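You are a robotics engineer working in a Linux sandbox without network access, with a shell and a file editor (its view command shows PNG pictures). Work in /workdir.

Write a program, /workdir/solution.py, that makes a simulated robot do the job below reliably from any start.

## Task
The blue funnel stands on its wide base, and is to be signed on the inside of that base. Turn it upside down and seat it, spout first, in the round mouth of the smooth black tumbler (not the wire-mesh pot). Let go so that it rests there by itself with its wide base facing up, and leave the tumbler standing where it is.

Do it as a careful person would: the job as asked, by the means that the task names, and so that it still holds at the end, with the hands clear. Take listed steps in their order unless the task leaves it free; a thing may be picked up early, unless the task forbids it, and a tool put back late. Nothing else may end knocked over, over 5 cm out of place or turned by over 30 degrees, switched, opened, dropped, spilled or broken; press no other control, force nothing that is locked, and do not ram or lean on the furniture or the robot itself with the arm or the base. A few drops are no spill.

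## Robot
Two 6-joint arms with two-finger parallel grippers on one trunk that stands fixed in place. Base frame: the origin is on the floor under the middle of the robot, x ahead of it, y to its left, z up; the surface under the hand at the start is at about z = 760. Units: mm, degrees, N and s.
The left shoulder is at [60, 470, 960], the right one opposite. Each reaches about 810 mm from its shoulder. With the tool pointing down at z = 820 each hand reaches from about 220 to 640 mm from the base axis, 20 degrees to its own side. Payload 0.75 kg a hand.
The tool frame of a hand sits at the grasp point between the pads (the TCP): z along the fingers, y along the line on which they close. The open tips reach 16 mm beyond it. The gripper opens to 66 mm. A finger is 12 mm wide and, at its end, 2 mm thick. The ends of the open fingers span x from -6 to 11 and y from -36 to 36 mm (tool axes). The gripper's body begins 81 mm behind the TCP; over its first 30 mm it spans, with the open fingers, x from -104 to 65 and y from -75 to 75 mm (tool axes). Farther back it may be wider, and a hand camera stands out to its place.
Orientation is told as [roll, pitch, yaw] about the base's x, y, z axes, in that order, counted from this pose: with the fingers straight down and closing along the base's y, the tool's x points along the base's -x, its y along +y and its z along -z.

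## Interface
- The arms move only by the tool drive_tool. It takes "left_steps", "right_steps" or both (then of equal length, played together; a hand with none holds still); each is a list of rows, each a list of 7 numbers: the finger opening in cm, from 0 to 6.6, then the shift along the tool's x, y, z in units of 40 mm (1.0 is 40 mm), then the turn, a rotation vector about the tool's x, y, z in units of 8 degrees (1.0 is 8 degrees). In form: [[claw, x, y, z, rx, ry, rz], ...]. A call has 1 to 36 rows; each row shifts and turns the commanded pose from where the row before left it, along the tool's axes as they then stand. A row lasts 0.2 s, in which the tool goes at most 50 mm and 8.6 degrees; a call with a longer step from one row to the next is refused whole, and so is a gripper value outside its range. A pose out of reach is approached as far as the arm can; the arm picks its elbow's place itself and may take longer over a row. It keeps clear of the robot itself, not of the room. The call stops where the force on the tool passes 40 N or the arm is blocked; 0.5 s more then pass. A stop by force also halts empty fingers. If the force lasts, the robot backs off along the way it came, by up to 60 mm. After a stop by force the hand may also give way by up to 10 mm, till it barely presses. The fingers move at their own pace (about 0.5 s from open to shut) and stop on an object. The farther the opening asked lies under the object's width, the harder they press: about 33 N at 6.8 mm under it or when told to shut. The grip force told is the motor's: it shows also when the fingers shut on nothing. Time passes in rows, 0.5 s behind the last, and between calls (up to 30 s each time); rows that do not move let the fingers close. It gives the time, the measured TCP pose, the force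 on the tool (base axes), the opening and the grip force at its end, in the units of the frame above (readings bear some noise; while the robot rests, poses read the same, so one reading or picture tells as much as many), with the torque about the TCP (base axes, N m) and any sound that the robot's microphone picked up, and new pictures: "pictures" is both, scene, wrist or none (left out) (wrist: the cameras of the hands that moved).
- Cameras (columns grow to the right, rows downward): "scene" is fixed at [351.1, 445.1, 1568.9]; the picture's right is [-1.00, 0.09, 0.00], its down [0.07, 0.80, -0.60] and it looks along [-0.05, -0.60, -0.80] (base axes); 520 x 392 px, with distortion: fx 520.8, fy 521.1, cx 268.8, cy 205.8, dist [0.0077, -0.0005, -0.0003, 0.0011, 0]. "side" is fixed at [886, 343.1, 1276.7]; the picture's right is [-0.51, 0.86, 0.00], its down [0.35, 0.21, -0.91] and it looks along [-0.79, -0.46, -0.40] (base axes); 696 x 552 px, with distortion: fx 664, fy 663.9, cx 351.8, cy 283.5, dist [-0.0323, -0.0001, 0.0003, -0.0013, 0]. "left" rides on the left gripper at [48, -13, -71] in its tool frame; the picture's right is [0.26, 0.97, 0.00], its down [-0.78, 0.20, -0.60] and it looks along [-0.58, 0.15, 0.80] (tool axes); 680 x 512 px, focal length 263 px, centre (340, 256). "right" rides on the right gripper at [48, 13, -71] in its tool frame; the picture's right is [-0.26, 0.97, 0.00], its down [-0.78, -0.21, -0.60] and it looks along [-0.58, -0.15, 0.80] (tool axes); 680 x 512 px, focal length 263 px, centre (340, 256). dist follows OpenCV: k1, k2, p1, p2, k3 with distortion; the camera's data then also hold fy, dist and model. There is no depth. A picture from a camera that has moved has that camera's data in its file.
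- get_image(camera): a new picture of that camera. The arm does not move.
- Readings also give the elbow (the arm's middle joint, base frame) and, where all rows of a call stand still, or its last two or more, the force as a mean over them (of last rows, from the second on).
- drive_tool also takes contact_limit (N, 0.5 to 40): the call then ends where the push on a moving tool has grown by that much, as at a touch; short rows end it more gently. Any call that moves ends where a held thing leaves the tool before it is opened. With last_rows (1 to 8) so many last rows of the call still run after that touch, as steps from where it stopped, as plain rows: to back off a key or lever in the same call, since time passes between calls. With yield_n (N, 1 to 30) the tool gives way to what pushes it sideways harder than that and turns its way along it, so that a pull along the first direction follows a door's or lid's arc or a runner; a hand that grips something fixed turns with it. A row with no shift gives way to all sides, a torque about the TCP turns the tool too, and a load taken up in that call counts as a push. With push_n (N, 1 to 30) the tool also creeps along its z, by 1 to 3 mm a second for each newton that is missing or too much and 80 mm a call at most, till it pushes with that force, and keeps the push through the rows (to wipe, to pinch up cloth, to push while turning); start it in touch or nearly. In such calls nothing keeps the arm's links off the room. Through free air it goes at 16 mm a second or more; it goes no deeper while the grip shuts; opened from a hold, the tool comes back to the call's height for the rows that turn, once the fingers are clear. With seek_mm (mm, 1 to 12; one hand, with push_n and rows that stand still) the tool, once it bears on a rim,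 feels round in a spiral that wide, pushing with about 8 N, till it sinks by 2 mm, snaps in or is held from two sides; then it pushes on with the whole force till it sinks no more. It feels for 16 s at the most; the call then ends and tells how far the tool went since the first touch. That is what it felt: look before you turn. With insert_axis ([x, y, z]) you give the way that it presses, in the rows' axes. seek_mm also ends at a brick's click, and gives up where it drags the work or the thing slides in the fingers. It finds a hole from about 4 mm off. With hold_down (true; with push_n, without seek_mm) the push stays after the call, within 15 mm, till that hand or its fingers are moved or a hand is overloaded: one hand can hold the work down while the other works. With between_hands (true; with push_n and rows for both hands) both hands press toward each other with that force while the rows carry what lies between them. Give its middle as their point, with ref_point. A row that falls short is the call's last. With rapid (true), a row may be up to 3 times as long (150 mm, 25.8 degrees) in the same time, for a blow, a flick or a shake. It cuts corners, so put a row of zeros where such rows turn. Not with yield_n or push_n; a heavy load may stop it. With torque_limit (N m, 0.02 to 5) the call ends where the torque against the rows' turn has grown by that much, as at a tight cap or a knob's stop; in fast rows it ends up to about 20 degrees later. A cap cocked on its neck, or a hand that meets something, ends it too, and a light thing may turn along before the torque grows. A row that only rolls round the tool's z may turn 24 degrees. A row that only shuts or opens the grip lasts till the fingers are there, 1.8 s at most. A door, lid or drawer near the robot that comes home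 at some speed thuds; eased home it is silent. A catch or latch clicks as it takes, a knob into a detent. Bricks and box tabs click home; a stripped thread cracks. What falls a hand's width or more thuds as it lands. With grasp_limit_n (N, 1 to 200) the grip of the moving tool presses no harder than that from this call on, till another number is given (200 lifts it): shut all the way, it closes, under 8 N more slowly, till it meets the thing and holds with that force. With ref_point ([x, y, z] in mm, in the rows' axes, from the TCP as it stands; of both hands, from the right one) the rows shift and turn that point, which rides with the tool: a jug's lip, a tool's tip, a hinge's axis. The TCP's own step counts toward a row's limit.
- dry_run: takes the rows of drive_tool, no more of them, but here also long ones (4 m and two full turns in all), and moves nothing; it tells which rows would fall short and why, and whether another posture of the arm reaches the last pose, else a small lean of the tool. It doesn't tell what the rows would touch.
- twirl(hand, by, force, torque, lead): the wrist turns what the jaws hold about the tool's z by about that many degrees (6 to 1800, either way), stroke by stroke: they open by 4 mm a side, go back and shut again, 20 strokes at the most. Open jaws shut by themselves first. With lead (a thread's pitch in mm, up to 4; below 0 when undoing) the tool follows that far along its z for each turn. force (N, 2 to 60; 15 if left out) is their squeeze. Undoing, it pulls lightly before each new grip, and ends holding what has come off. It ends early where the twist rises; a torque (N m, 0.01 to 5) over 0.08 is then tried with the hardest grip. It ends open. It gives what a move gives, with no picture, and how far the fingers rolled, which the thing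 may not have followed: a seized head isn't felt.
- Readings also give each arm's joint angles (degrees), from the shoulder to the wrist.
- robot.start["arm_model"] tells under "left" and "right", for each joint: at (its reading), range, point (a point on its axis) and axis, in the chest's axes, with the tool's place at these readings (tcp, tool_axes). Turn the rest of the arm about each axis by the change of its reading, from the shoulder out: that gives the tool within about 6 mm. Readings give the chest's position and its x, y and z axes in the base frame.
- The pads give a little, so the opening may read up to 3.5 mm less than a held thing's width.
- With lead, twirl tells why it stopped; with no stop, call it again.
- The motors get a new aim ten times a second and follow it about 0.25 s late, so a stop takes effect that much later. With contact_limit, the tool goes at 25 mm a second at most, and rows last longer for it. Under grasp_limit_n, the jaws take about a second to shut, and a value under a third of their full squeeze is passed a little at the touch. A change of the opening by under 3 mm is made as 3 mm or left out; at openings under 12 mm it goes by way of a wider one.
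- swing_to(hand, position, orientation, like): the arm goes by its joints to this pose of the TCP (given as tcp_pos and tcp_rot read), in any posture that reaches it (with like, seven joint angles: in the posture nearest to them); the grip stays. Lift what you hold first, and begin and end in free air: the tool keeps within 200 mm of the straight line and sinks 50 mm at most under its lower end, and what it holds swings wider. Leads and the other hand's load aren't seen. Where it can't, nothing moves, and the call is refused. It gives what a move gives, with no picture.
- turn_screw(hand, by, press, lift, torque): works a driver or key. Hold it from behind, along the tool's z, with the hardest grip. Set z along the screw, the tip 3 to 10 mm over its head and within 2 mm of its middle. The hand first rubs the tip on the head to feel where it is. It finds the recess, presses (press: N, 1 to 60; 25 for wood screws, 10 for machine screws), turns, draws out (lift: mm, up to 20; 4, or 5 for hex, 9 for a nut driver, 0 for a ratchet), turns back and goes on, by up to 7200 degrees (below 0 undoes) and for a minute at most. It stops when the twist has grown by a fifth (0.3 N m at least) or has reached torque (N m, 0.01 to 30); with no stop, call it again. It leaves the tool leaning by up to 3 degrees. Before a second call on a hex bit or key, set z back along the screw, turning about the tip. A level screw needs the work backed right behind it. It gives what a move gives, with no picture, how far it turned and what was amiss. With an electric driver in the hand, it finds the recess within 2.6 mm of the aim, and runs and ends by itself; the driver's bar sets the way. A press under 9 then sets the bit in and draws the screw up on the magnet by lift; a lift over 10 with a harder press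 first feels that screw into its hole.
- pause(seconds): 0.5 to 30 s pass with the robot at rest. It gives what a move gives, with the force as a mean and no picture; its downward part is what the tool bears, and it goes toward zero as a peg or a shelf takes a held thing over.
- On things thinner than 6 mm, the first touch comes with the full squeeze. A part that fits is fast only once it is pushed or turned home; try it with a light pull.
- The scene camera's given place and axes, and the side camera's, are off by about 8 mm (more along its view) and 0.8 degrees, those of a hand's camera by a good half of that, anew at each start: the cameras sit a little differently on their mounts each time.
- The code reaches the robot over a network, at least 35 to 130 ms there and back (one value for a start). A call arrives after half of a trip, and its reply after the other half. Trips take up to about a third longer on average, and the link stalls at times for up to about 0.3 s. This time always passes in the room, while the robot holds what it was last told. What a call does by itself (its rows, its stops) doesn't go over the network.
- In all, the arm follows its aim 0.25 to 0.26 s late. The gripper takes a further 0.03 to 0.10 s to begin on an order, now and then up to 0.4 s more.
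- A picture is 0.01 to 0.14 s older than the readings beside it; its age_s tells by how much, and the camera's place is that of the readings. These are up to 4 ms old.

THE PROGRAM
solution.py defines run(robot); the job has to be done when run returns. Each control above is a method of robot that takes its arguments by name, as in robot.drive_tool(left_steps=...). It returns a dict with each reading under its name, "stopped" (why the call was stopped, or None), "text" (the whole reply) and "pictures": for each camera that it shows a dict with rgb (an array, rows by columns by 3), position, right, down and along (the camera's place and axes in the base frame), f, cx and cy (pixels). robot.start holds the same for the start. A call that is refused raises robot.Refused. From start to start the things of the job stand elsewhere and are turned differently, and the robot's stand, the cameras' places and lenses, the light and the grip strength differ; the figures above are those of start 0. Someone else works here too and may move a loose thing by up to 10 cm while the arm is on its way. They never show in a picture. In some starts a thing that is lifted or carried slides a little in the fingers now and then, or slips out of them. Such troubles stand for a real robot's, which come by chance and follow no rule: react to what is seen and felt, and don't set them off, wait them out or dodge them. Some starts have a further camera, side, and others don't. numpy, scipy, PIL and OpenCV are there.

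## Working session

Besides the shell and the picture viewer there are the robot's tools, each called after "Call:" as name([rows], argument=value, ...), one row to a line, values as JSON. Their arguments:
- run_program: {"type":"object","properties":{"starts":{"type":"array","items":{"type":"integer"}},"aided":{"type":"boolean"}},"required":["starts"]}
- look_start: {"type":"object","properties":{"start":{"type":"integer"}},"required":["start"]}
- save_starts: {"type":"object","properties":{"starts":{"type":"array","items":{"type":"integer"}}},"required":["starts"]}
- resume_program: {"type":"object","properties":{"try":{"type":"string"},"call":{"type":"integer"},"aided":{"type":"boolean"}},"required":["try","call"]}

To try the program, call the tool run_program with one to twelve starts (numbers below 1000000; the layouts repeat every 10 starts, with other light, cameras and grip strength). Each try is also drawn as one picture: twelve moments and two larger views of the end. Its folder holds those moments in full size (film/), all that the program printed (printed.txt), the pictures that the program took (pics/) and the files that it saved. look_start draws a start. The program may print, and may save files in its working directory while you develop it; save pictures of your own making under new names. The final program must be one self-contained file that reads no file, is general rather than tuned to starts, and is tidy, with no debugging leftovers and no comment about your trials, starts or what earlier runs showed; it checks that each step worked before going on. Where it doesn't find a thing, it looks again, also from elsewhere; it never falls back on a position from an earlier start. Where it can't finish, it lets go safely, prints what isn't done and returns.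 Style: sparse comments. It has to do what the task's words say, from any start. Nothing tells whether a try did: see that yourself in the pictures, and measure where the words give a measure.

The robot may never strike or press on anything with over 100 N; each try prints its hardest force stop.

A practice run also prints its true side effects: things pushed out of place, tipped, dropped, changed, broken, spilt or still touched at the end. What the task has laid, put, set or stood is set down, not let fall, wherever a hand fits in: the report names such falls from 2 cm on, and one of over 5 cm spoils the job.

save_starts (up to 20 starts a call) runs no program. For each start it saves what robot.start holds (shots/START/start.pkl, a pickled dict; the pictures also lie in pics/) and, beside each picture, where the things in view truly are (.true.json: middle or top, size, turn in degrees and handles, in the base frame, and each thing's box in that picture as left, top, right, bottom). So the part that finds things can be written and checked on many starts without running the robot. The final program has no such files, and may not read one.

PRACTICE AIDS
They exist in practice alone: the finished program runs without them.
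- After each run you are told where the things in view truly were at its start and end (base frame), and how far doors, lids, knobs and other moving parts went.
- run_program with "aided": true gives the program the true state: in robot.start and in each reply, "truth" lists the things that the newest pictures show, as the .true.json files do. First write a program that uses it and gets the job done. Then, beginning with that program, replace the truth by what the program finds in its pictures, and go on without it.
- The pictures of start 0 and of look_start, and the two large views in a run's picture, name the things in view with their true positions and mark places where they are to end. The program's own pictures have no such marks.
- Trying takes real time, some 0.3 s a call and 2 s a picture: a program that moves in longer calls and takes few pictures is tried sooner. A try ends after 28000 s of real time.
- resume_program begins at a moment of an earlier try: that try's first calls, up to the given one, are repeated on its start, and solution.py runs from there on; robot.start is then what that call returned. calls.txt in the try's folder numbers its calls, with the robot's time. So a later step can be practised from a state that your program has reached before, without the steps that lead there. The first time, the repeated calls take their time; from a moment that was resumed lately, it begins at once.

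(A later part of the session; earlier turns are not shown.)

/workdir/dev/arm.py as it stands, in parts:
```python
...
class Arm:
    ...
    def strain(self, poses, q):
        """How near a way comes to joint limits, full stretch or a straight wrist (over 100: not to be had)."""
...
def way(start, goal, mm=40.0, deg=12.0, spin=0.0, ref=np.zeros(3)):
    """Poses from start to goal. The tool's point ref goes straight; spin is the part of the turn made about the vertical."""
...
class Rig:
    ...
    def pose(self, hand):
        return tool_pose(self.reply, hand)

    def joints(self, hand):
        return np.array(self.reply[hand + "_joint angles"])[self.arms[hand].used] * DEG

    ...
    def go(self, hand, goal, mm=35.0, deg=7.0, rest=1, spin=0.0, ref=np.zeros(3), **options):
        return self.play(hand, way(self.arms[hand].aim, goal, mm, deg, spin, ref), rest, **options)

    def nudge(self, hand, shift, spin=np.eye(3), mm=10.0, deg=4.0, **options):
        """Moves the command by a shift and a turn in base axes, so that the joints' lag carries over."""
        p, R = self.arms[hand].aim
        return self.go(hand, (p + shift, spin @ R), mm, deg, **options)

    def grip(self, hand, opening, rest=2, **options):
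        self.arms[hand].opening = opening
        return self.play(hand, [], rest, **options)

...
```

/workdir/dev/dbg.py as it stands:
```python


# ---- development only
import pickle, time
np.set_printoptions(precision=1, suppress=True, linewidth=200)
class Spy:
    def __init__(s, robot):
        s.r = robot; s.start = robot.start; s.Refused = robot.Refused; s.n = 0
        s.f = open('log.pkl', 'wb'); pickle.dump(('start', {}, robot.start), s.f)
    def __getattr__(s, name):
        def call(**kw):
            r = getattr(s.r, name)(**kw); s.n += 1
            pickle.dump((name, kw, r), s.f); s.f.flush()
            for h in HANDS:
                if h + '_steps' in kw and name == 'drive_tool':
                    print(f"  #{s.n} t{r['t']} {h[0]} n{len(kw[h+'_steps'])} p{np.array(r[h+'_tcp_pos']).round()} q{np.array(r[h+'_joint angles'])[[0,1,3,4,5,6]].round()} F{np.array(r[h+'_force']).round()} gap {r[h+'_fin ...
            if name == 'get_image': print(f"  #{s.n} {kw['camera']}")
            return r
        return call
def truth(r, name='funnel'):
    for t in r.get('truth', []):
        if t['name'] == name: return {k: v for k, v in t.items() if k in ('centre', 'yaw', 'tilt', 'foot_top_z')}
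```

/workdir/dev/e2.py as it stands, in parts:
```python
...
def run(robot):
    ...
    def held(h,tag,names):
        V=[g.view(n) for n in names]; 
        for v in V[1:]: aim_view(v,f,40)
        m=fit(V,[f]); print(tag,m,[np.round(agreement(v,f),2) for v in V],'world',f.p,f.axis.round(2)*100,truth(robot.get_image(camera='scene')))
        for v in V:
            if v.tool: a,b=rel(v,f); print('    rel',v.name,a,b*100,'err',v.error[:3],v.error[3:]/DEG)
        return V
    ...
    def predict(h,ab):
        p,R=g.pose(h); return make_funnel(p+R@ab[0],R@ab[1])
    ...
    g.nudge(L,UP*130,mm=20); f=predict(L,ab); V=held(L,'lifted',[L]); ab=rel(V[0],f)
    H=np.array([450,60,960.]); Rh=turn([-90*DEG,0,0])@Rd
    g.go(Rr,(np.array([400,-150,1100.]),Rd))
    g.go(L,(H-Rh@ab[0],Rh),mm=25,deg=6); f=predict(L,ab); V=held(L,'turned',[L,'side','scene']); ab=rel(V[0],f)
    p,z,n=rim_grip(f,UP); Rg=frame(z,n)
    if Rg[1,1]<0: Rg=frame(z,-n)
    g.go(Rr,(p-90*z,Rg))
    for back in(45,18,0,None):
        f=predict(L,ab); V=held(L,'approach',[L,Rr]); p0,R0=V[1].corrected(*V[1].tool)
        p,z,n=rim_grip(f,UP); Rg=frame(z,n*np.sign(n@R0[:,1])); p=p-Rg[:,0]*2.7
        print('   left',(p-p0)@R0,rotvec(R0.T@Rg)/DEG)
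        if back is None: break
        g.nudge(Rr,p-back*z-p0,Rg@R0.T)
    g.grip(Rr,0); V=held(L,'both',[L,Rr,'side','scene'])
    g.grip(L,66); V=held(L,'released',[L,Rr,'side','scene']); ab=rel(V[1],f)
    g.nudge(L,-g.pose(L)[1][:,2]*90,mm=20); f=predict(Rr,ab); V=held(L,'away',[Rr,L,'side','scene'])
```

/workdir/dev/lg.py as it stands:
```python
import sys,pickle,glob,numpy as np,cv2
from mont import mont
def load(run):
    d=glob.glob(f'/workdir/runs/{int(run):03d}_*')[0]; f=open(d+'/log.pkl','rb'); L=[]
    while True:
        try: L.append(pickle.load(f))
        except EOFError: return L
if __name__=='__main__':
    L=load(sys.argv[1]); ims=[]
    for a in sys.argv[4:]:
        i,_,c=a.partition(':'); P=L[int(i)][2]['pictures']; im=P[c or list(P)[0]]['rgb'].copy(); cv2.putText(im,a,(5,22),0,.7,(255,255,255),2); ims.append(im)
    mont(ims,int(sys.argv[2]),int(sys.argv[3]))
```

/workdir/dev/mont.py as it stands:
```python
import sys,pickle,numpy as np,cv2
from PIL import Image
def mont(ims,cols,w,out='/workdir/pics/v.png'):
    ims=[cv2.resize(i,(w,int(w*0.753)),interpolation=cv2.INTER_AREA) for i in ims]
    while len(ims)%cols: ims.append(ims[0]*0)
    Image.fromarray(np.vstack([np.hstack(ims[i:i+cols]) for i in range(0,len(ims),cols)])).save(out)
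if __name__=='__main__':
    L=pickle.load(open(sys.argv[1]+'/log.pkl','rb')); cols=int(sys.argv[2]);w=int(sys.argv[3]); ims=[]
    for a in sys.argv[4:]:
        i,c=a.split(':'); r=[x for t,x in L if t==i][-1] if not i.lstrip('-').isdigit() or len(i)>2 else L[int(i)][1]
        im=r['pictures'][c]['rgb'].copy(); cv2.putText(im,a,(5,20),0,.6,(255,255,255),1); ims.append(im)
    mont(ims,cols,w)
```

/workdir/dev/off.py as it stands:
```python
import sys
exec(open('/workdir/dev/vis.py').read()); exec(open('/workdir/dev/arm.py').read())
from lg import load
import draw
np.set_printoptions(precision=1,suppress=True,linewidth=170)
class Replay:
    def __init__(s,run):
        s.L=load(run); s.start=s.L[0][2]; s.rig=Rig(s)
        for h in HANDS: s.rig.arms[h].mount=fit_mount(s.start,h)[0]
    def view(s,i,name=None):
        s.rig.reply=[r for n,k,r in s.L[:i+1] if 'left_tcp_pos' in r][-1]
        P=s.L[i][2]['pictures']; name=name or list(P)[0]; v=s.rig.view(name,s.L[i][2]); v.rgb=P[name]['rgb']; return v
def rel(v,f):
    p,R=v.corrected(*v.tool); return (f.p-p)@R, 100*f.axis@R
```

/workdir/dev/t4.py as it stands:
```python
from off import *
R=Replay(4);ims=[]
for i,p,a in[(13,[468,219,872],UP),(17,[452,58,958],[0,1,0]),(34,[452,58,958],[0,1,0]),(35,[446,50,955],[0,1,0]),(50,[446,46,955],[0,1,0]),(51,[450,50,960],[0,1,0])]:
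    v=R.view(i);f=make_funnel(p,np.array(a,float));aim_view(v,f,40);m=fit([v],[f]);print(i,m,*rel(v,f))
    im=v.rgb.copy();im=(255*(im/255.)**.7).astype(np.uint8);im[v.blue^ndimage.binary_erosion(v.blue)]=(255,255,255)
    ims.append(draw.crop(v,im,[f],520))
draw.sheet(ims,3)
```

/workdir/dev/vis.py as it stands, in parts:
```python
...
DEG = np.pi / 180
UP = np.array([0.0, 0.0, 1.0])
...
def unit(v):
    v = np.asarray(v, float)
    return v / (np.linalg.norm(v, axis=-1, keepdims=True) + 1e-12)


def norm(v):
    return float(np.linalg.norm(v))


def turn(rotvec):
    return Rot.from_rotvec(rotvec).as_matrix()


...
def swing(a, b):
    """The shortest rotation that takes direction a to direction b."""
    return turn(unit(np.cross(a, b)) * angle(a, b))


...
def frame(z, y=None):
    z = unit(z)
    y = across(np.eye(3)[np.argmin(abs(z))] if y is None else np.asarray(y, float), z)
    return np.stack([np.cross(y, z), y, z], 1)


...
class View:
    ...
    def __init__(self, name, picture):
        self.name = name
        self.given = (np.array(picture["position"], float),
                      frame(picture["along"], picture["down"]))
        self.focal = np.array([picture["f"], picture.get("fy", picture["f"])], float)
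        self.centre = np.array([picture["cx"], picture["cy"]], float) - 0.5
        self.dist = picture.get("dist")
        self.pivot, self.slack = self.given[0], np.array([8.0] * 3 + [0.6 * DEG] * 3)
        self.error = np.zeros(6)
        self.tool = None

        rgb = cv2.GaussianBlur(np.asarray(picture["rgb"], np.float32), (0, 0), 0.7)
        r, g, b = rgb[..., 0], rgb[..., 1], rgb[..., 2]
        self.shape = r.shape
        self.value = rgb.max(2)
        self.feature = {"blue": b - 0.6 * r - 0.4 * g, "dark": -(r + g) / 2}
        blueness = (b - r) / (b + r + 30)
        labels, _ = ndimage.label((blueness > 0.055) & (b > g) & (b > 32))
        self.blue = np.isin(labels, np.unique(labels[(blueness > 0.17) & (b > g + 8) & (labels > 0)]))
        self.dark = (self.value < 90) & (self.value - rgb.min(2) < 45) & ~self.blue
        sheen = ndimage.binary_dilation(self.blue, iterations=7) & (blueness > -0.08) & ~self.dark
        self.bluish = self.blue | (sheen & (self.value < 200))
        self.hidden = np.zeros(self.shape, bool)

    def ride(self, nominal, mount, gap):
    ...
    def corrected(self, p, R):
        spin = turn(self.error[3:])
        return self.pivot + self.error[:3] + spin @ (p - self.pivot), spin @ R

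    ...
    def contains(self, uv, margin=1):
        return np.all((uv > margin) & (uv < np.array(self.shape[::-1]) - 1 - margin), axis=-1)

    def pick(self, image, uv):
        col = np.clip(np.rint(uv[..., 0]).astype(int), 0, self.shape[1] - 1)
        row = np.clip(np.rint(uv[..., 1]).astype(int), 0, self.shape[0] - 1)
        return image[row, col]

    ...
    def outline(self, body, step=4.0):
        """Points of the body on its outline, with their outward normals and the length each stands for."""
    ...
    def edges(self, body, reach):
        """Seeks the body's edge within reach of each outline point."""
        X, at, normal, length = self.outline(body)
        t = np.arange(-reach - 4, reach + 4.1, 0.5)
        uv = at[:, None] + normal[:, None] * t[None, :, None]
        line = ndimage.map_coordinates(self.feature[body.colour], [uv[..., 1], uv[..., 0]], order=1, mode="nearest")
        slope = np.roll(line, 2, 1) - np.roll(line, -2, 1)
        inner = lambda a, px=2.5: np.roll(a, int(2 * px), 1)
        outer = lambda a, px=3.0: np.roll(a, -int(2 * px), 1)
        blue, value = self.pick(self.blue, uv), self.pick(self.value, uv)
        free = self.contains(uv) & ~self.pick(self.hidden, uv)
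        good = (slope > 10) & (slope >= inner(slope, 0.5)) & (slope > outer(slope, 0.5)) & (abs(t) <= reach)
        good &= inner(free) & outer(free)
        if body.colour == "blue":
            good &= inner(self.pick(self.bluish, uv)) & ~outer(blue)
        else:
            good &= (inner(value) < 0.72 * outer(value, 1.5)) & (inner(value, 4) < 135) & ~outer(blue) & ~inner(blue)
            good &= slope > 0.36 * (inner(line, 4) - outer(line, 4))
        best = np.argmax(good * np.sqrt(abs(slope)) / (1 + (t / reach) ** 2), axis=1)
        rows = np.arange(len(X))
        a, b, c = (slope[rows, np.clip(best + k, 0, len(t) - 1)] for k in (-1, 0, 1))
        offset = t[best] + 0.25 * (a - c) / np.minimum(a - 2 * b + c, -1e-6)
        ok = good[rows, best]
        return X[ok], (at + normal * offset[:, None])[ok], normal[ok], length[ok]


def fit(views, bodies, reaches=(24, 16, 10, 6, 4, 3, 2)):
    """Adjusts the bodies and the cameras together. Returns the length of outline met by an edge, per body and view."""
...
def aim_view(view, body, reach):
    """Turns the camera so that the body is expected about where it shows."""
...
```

View /workdir/pics/v.png

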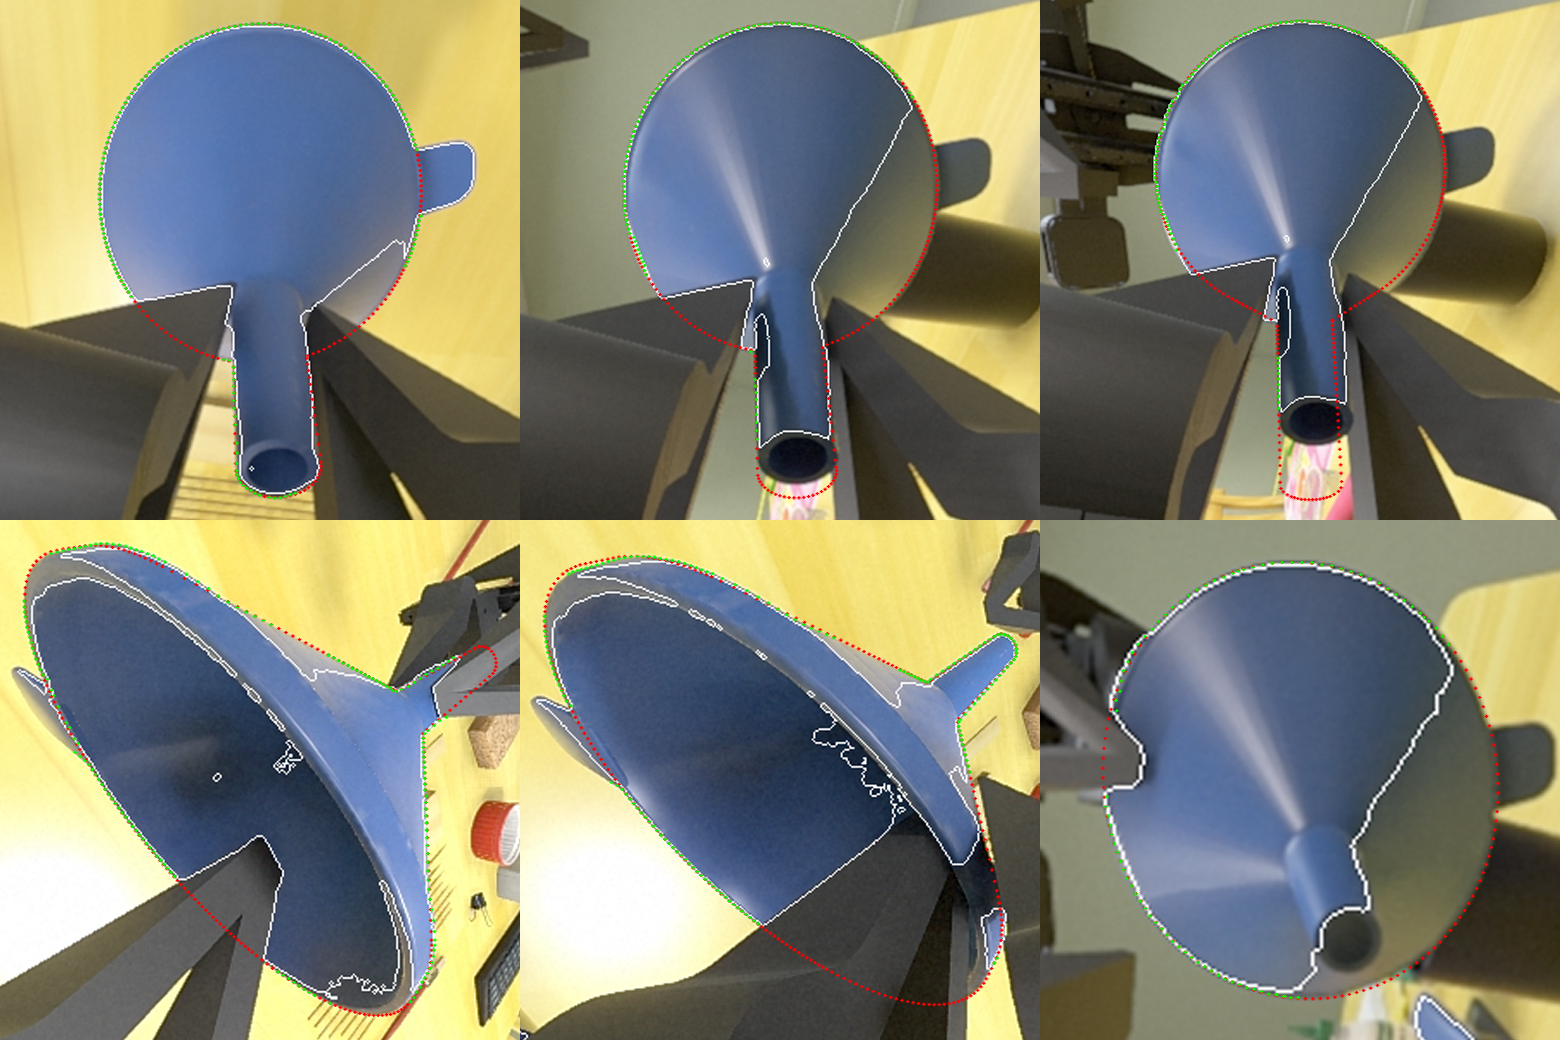

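```bash
cd /workdir/dev; python3 - <<'E'
s=open('vis.py').read()
old=s[s.index("        line = ndimage.map_coordinates(self.feature"):s.index("        best = np.argmax(good")]
new='''        line = cv2.remap(self.rgb, uv.astype(np.float32), None, cv2.INTER_LINEAR, borderMode=cv2.BORDER_REPLICATE)
        inner = lambda a, px=2.5: np.roll(a, int(2 * px), 1)
        outer = lambda a, px=3.0: np.roll(a, -int(2 * px), 1)
        step = outer(line, 1) - inner(line, 1)
        blue, value = self.pick(self.blue, uv), line.max(2)
        if body.colour == "blue":
            slope = np.linalg.norm(step, axis=2) / 1.5
            good = inner(self.pick(self.dull, uv)) & ~outer(blue) & (inner(blue) | (step[..., 0] > 0))
            worth = np.where(inner(blue), 1.0, 0.7)
        else:
            slope = step[..., :2].mean(2)
            good = (inner(value) < 0.72 * outer(value, 1.5)) & (inner(value, 4) < 135) & ~outer(blue) & ~inner(blue)
            worth = 1.0
        free = self.contains(uv) & ~self.pick(self.hidden, uv)
        good &= inner(free) & outer(free) & (abs(t) <= reach)
        good &= (slope > 10) & (slope >= inner(slope, 0.5)) & (slope > outer(slope, 0.5))
        good &= np.linalg.norm(step, axis=2) > 0.36 * np.linalg.norm(outer(line, 4) - inner(line, 4), axis=2)
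'''
s=s.replace(old,new).replace("best = np.argmax(good * np.sqrt(abs(slope))","best = np.argmax(good * worth * np.sqrt(abs(slope))")
s=s.replace("""        X, at, normal, length = self.outline(body)
""","""        X, at, normal, length = self.outline(body)
        if not len(X):
            return X, at, normal, length
""")
s=s.replace("""        rgb = cv2.GaussianBlur(np""","""        self.rgb = rgb = cv2.GaussianBlur(np""")
s=s.replace("""        self.feature = {"blue": b - 0.6 * r - 0.4 * g, "dark": -(r + g) / 2}\n""","")
s=s.replace("""        self.hidden = np.zeros(self.shape, bool)
""","""        self.dull = self.blue | ((r < 175) & (r - b < 60))
        self.hidden = np.zeros(self.shape, bool)
""")
open('vis.py','w').write(s)
s=open('off.py').read().replace("v.rgb=","v.raw=");open('off.py','w').write(s)
s=open('t4.py').read().replace("v.rgb","v.raw");open('t4.py','w').write(s)
s=open('e2.py').read()
s=s.replace("V=held(L,'approach',[L,Rr]); p0,R0=V[1].corrected(*V[1].tool)","V=held(L,'approach',[Rr]); p0,R0=V[0].corrected(*V[0].tool)")
s=s[:s.index("    g.grip(Rr,0)")]+'''    g.grip(Rr,0); g.grip(L,66)
    g.nudge(L,-g.pose(L)[1][:,2]*90,mm=20); f=predict(L,ab); f.p=f.p-UP*0+g.pose(L)[1][:,2]*90; V=held(L,'away',[Rr,'side','scene']); ab=rel(V[0],f)
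    def watch(el,d=250,off=0):
        a=unit((t.p-g.arms[L].shoulder)*[1,1,0]); a=turn(off*DEG*UP)@a
        look=a*np.cos(el*DEG)-UP*np.sin(el*DEG); z=a*np.cos((el+17)*DEG)-UP*np.sin((el+17)*DEG)
        R=frame(z,np.cross(UP,a)); return (t.p+UP*135-d*look-R@g.arms[L].mount[0],R)
    g.go(L,watch(30,300),mm=30,deg=7)
    # righting
    p0,R0=g.arms[Rr].aim; S=swing(R0@ab[1],-UP); best=[]
    for psi in np.arange(-180,181,15)*DEG:
        R1=turn(psi*UP)@S@R0; goal=(t.p+UP*280-R1@ab[0],R1)
        c,q=g.arms[Rr].strain(way((p0,R0),goal,spin=psi,ref=ab[0]),g.joints(Rr)); best.append((c+0.1*abs(psi),psi,goal)); print(round(psi/DEG),round(c,1),q/DEG)
    c,psi,goal=min(best,key=lambda x:x[0])
    g.go(Rr,goal,mm=25,deg=6,spin=psi,ref=ab[0])
    for i,h in enumerate((230,190,172,163,None)):
        if i==1: g.go(L,watch(25,250))
        f=predict(Rr,ab); V=[g.view(n) for n in (Rr,L,'side','scene')]
        for v in V[1:]: aim_view(v,t,30)
        print(fit(V,[f,t])); ab=rel(V[0],f); print('rel',f.p-t.p,f.axis*100,'hold',ab[0],ab[1]*100,truth(robot.get_image(camera='scene')))
        if h is None: break
        S=swing(f.axis,-UP); p,R=V[0].corrected(*V[0].tool)
        g.nudge(Rr,t.p+UP*h-S@R@ab[0]-p,S)
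    g.grip(Rr,22); V=[g.view(n) for n in (Rr,L,'side','scene')]
    g.nudge(Rr,-g.pose(Rr)[1][:,2]*60); V=[g.view(n) for n in (Rr,L,'side','scene')]; print(truth(robot.get_image(camera='scene')))
'''
open('e2.py','w').write(s)
E
python3 t4.py; cat vis.py arm.py dbg.py e2.py > ../solution.py
```

```text
13 [[541.3]] [ 0.3 -0.7 93.5] [   2.     0.3 -100. ]
17 [[438.3]] [ 0.7 -0.6 93.1] [   2.4    0.  -100. ]
34 [[394.]] [ 0.7 -0.6 92.9] [   2.6   -0.  -100. ]
35 [[567.5]] [  4.7 -47.7  23.4] [ 0.6 59.2 80.6]
50 [[506.3]] [  1.6 -49.1  17. ] [ 4.3 49.2 87. ]
51 [[312.9]] [ -3.7 -22.9 185.1] [  6.5  10.8 -99.2]
```

Call:
run_program(starts=[2], aided=true)

```text
start 2: the program ran to its end; ended at 52 s after 82 calls; force stops 0; side effects: none; picture: runs/005_start2/film.png
truly, at the start (base frame, mm): funnel middle [473.0, 220.0, 822.0], turned 114.0 degrees; black tumbler middle [480.0, -50.0, 823.0], turned 90.0 degrees
truly, at the end (base frame, mm): funnel middle [388.0, 80.0, 783.0], turned -156.0 degrees; black tumbler middle [480.0, -50.0, 823.0], turned 90.0 degrees; spare slat middle [605.0, 270.0, 762.0], turned 91.0 degrees; scrap board middle [665.0, 270.0, 766.0], turned 88.0 degrees; binder clip handle middle [712.0, -189.0, 779.0], turned to -0.0 degrees (shut 0.0, open 42.0); stapler arm middle [635.0, -279.0, 801.0], turned to -0.0 degrees (shut 0.0, open 9.0); binder clip middle [714.0, -189.0, 767.0], turned 110.0 degrees; stapler middle [635.0, -280.0, 776.0], turned 98.0 degrees; bamboo skewer middle [724.0, 259.0, 761.0], turned 90.0 degrees; bamboo skewer middle [739.0, 241.0, 761.0], turned 89.0 degrees; bamboo skewer middle [754.0, 242.0, 761.0], turned 89.0 degrees
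truly, parts that move: stapler arm turns from 0 (shut) to 9 (open) degrees: -0 at the start, -0 to -0 on the way, -0 at the end; binder clip handle turns from 0 (shut) to 42 (open) degrees: -0 at the start, -0 to -0 on the way, -0 at the end
]
165 1000.0 [40.4 63.2  3.4 44.2 92.4 28.4]
180 1000.0 [40.3 63.5  3.2 44.9 92.6 27.9]
  #41 t38.7 r n15 p[ 455.   36. 1035.] q[44. 53. 17. 25. 85. 46.] F[4. 3. 3.] gap 3.9/21.1  
  #42 right
  #43 left
  #44 side
  #45 scene
[[510.8 532.2 316.5  93.2]
 [148.8 236.  337.2 105.5]]
  #46 scene
rel [-17.2  57.9 216.4] [ -6.5  79.8 -59.9] hold [ -2.2 -51.7  23.1] [ 3.6 35.7 93.3] {'centre': [457.0, 52.0, 932.0], 'yaw': -108.0, 'tilt': 126, 'foot_top_z': [832.0, 1033.0]}
  #47 t40.6 r n15 p[ 455.   35. 1040.] q[44. 54. 14. 25. 86. 46.] F[-6. -6. -0.] gap 3.9/22.7  
  #48 t41.8 l n3 p[404.  71. 991.] q[ 49.   9. 106.   5.  18.  -7.] F[ 1. -1.  6.] gap 66.0/0.1  
  #49 right
  #50 left
  #51 side
  #52 scene
[[497.4 714.  310.3 102.6]
 [120.6 302.3 332.7 101.6]]
  #53 scene
rel [-17.   58.  222.2] [ -5.3  79.3 -60.7] hold [ -2.3 -51.7  23.2] [ 3.6 35.5 93.4] {'centre': [458.0, 51.0, 939.0], 'yaw': -107.0, 'tilt': 126, 'foot_top_z': [839.0, 1040.0]}
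  #54 t43.6 r n15 p[ 455.   35. 1039.] q[45. 53. 15. 25. 86. 46.] F[-4. -6.  0.] gap 3.9/22.1  
  #55 right
  #56 left
  #57 side
  #58 scene
[[506.3 700.8 319.6 105.3]
 [121.2 306.9 329.  101.6]]
  #59 scene
rel [-17.2  58.2 222.1] [ -5.3  79.2 -60.8] hold [ -2.4 -51.7  23.1] [ 3.7 35.5 93.4] {'centre': [458.0, 51.0, 939.0], 'yaw': -106.0, 'tilt': 126, 'foot_top_z': [839.0, 1039.0]}
  #60 t45.4 r n15 p[ 455.   36. 1039.] q[45. 53. 15. 25. 86. 46.] F[-4. -4. -0.] gap 3.9/22.2  
  #61 right
  #62 left
  #63 side
  #64 scene
[[499.3 712.8 322.7 102.9]
 [130.1 317.7 318.6 101.6]]
  #65 scene
rel [-17.4  58.4 221.8] [ -5.3  79.1 -61. ] hold [ -2.4 -51.7  23.1] [ 3.7 35.4 93.4] {'centre': [458.0, 51.0, 939.0], 'yaw': -106.0, 'tilt': 126, 'foot_top_z': [839.0, 1039.0]}
  #66 t47.1 r n15 p[ 455.   36. 1037.] q[45. 53. 16. 24. 86. 46.] F[4. 3. 3.] gap 3.9/22.0  
  #67 right
  #68 left
  #69 side
  #70 scene
[[496.8 689.4 327.2 105.2]
 [125.  308.8 337.9 101.6]]
  #71 scene
rel [-16.9  57.5 220.6] [ -5.1  78.9 -61.3] hold [ -2.4 -51.7  23.1] [ 3.7 35.4 93.5] {'centre': [458.0, 50.0, 937.0], 'yaw': -106.0, 'tilt': 127, 'foot_top_z': [837.0, 1037.0]}
  #72 t49.3 r n2 p[ 455.   35. 1036.] q[45. 53. 15. 24. 86. 46.] F[-5. -5. -2.] gap 22.1/0.1  
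  #73 right
  #74 left
  #75 side
  #76 scene
  #77 t51.1 r n7 p[ 454.   35. 1037.] q[45. 54. 14. 24. 86. 47.] F[-4. -5. -1.] gap 22.1/0.1  
  #78 right
  #79 left
  #80 side
  #81 scene
  #82 scene
{'centre': [388.0, 80.0, 783.0], 'yaw': -156.0, 'tilt': 113, 'foot_top_z': [679.0, 888.0]}
```

```bash
cd /workdir/dev; grep -v '^  #[0-9]* [a-z]*$' ../runs/005_start2/printed.txt | sed -n 28,66p | cut -c1-200; python3 lg.py 5 3 540 36 42 43 49 50 51
```

```text
  #24 t24.7 r n6 p[ 439.   16. 1037.] q[41. 26. 76. 60. 44. 14.] F[4. 2. 5.] gap 66.0/0.0  
approach [[501.1]] [array([0.8, 1. ])] world [440.6  49.1 956.1] [ 9. 99. 10.] {'centre': [434.0, 113.0, 939.0], 'yaw': 172.0, 'tilt': 87, 'foot_top_z': [850.0, 1029.0]}
    rel right [  2.  -53.1  68.1] [ 0.5 58.4 81.2] err [0.5 0.4 0.3] [-0.1 -0.6  0.1]
   left [-0.9 -4.9 44.7] [0.1 0.3 0. ]
  #27 t26.3 r n4 p[ 442.   35. 1014.] q[42. 31. 73. 60. 43. 14.] F[-16. -14.  -2.] gap 66.0/0.0  
approach [[152.4]] [array([0.2, 0.8])] world [446.   42.  973.3] [ -3. 100.   6.] {'centre': [434.0, 113.0, 939.0], 'yaw': 172.0, 'tilt': 87, 'foot_top_z': [850.0, 1028.0]}
    rel right [ -4.7 -31.1  25.3] [12.3 55.7 82.2] err [ 0.2  0.7 -0.3] [-0.1 -0.  -0. ]
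   left [-5.9 17.9  3.4] [ 1.7  5.5 -4.4]
  #30 t27.8 r n3 p[ 447.   48. 1027.] q[42. 37. 59. 54. 53. 18.] F[-20. -15.  -3.] gap 66.0/0.1  
approach [[301.2]] [array([0.4, 1. ])] world [439.1  50.7 955.7] [ 7. 99.  7.] {'centre': [434.0, 113.0, 939.0], 'yaw': 172.0, 'tilt': 87, 'foot_top_z': [850.0, 1028.0]}
    rel right [  8.5 -58.4  39.3] [-10.8  58.6  80.3] err [0.5 0.3 0.3] [-0.1  0.2  0.2]
   left [  5.2 -10.6  15.2] [-0.2 -5.3  3.3]
  #33 t29.5 r n2 p[ 451.   46. 1023.] q[41. 37. 59. 54. 54. 18.] F[-17. -16.   0.] gap 5.2/22.3  
  #34 t30.9 l n2 p[453. 152. 964.] q[ 17.  32. 106. 103.  79. -49.] F[ 1. -0.  4.] gap 66.0/0.1  
  #35 t32.7 l n6 p[453. 240. 950.] q[  4.  31. 110.  94.  87. -50.] F[12. -2. -9.] gap 66.0/0.1  
away [[495.  248.2  87.5]] [array([0.6, 1. ]), array([0.7, 1. ]), array([0.5, 1. ])] world [455.8  38.5 965.8] [-10.  96. -24.] {'centre': [443.0, 100.0, 933.0], 'yaw': -125.0, 'tilt': 104, 'foot_top_
    rel right [ -2.2 -51.5  23.4] [ 3.8 36.3 93.1] err [ 4.2  1.6 -1.3] [-2.8  0.5  2. ]
  #40 t37.0 l n14 p[ 382.   82. 1014.] q[ 50.   5. 103.   3.  30.  -4.] F[-4.  6. -7.] gap 66.0/0.1  
-180 1000.0 [ 52.7  60.1   0.2 -12.5  91.8 110.1]
-165 1000.0 [ 52.1  44.3  28.5 -11.   77.  111.1]
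-150 1000.0 [ 51.5  48.   18.5  -9.   84.3 107.7]
-135 1000.0 [51.  56.9  6.2 -4.5 87.3 95.6]
-120 1000.0 [50.4 43.2 22.1 -4.4 79.1 97.6]
-105 1000.0 [49.8 57.   5.7  0.9 87.9 85.6]
-90 1000.0 [49.3 50.9 15.6  1.8 85.  83. ]
-75 1000.0 [48.8 44.1 25.7  4.6 77.9 76.4]
-60 1000.0 [48.5 45.8 13.8  5.  84.  73.1]
-45 1000.0 [47.5 62.3 -4.7 11.5 95.6 65.8]
-30 1000.0 [46.9 58.4  3.8 13.8 93.3 59.7]
-15 1000.0 [47.  49.1 19.8 12.4 89.  52.7]
0 1000.0 [ 46.7  66.7  -7.4  15.4 108.5  52.1]
15 1000.0 [44.3 59.   4.6 26.1 91.6 44.4]
30 1000.0 [43.5 54.7 14.4 30.  86.6 38.5]
45 1000.0 [43.1 60.4  3.3 31.4 93.2 38. ]
60 1000.0 [42.5 60.7  3.8 34.2 92.6 35.8]
75 1000.0 [42.  61.   4.1 36.5 92.2 33.9]
90 1000.0 [41.8 65.7 -5.  37.8 96.9 34.2]
105 1000.0 [41.4 65.9 -4.5 39.5 96.5 33.1]
120 1000.0 [41.1 66.2 -4.5 41.  96.3 32.2]
```

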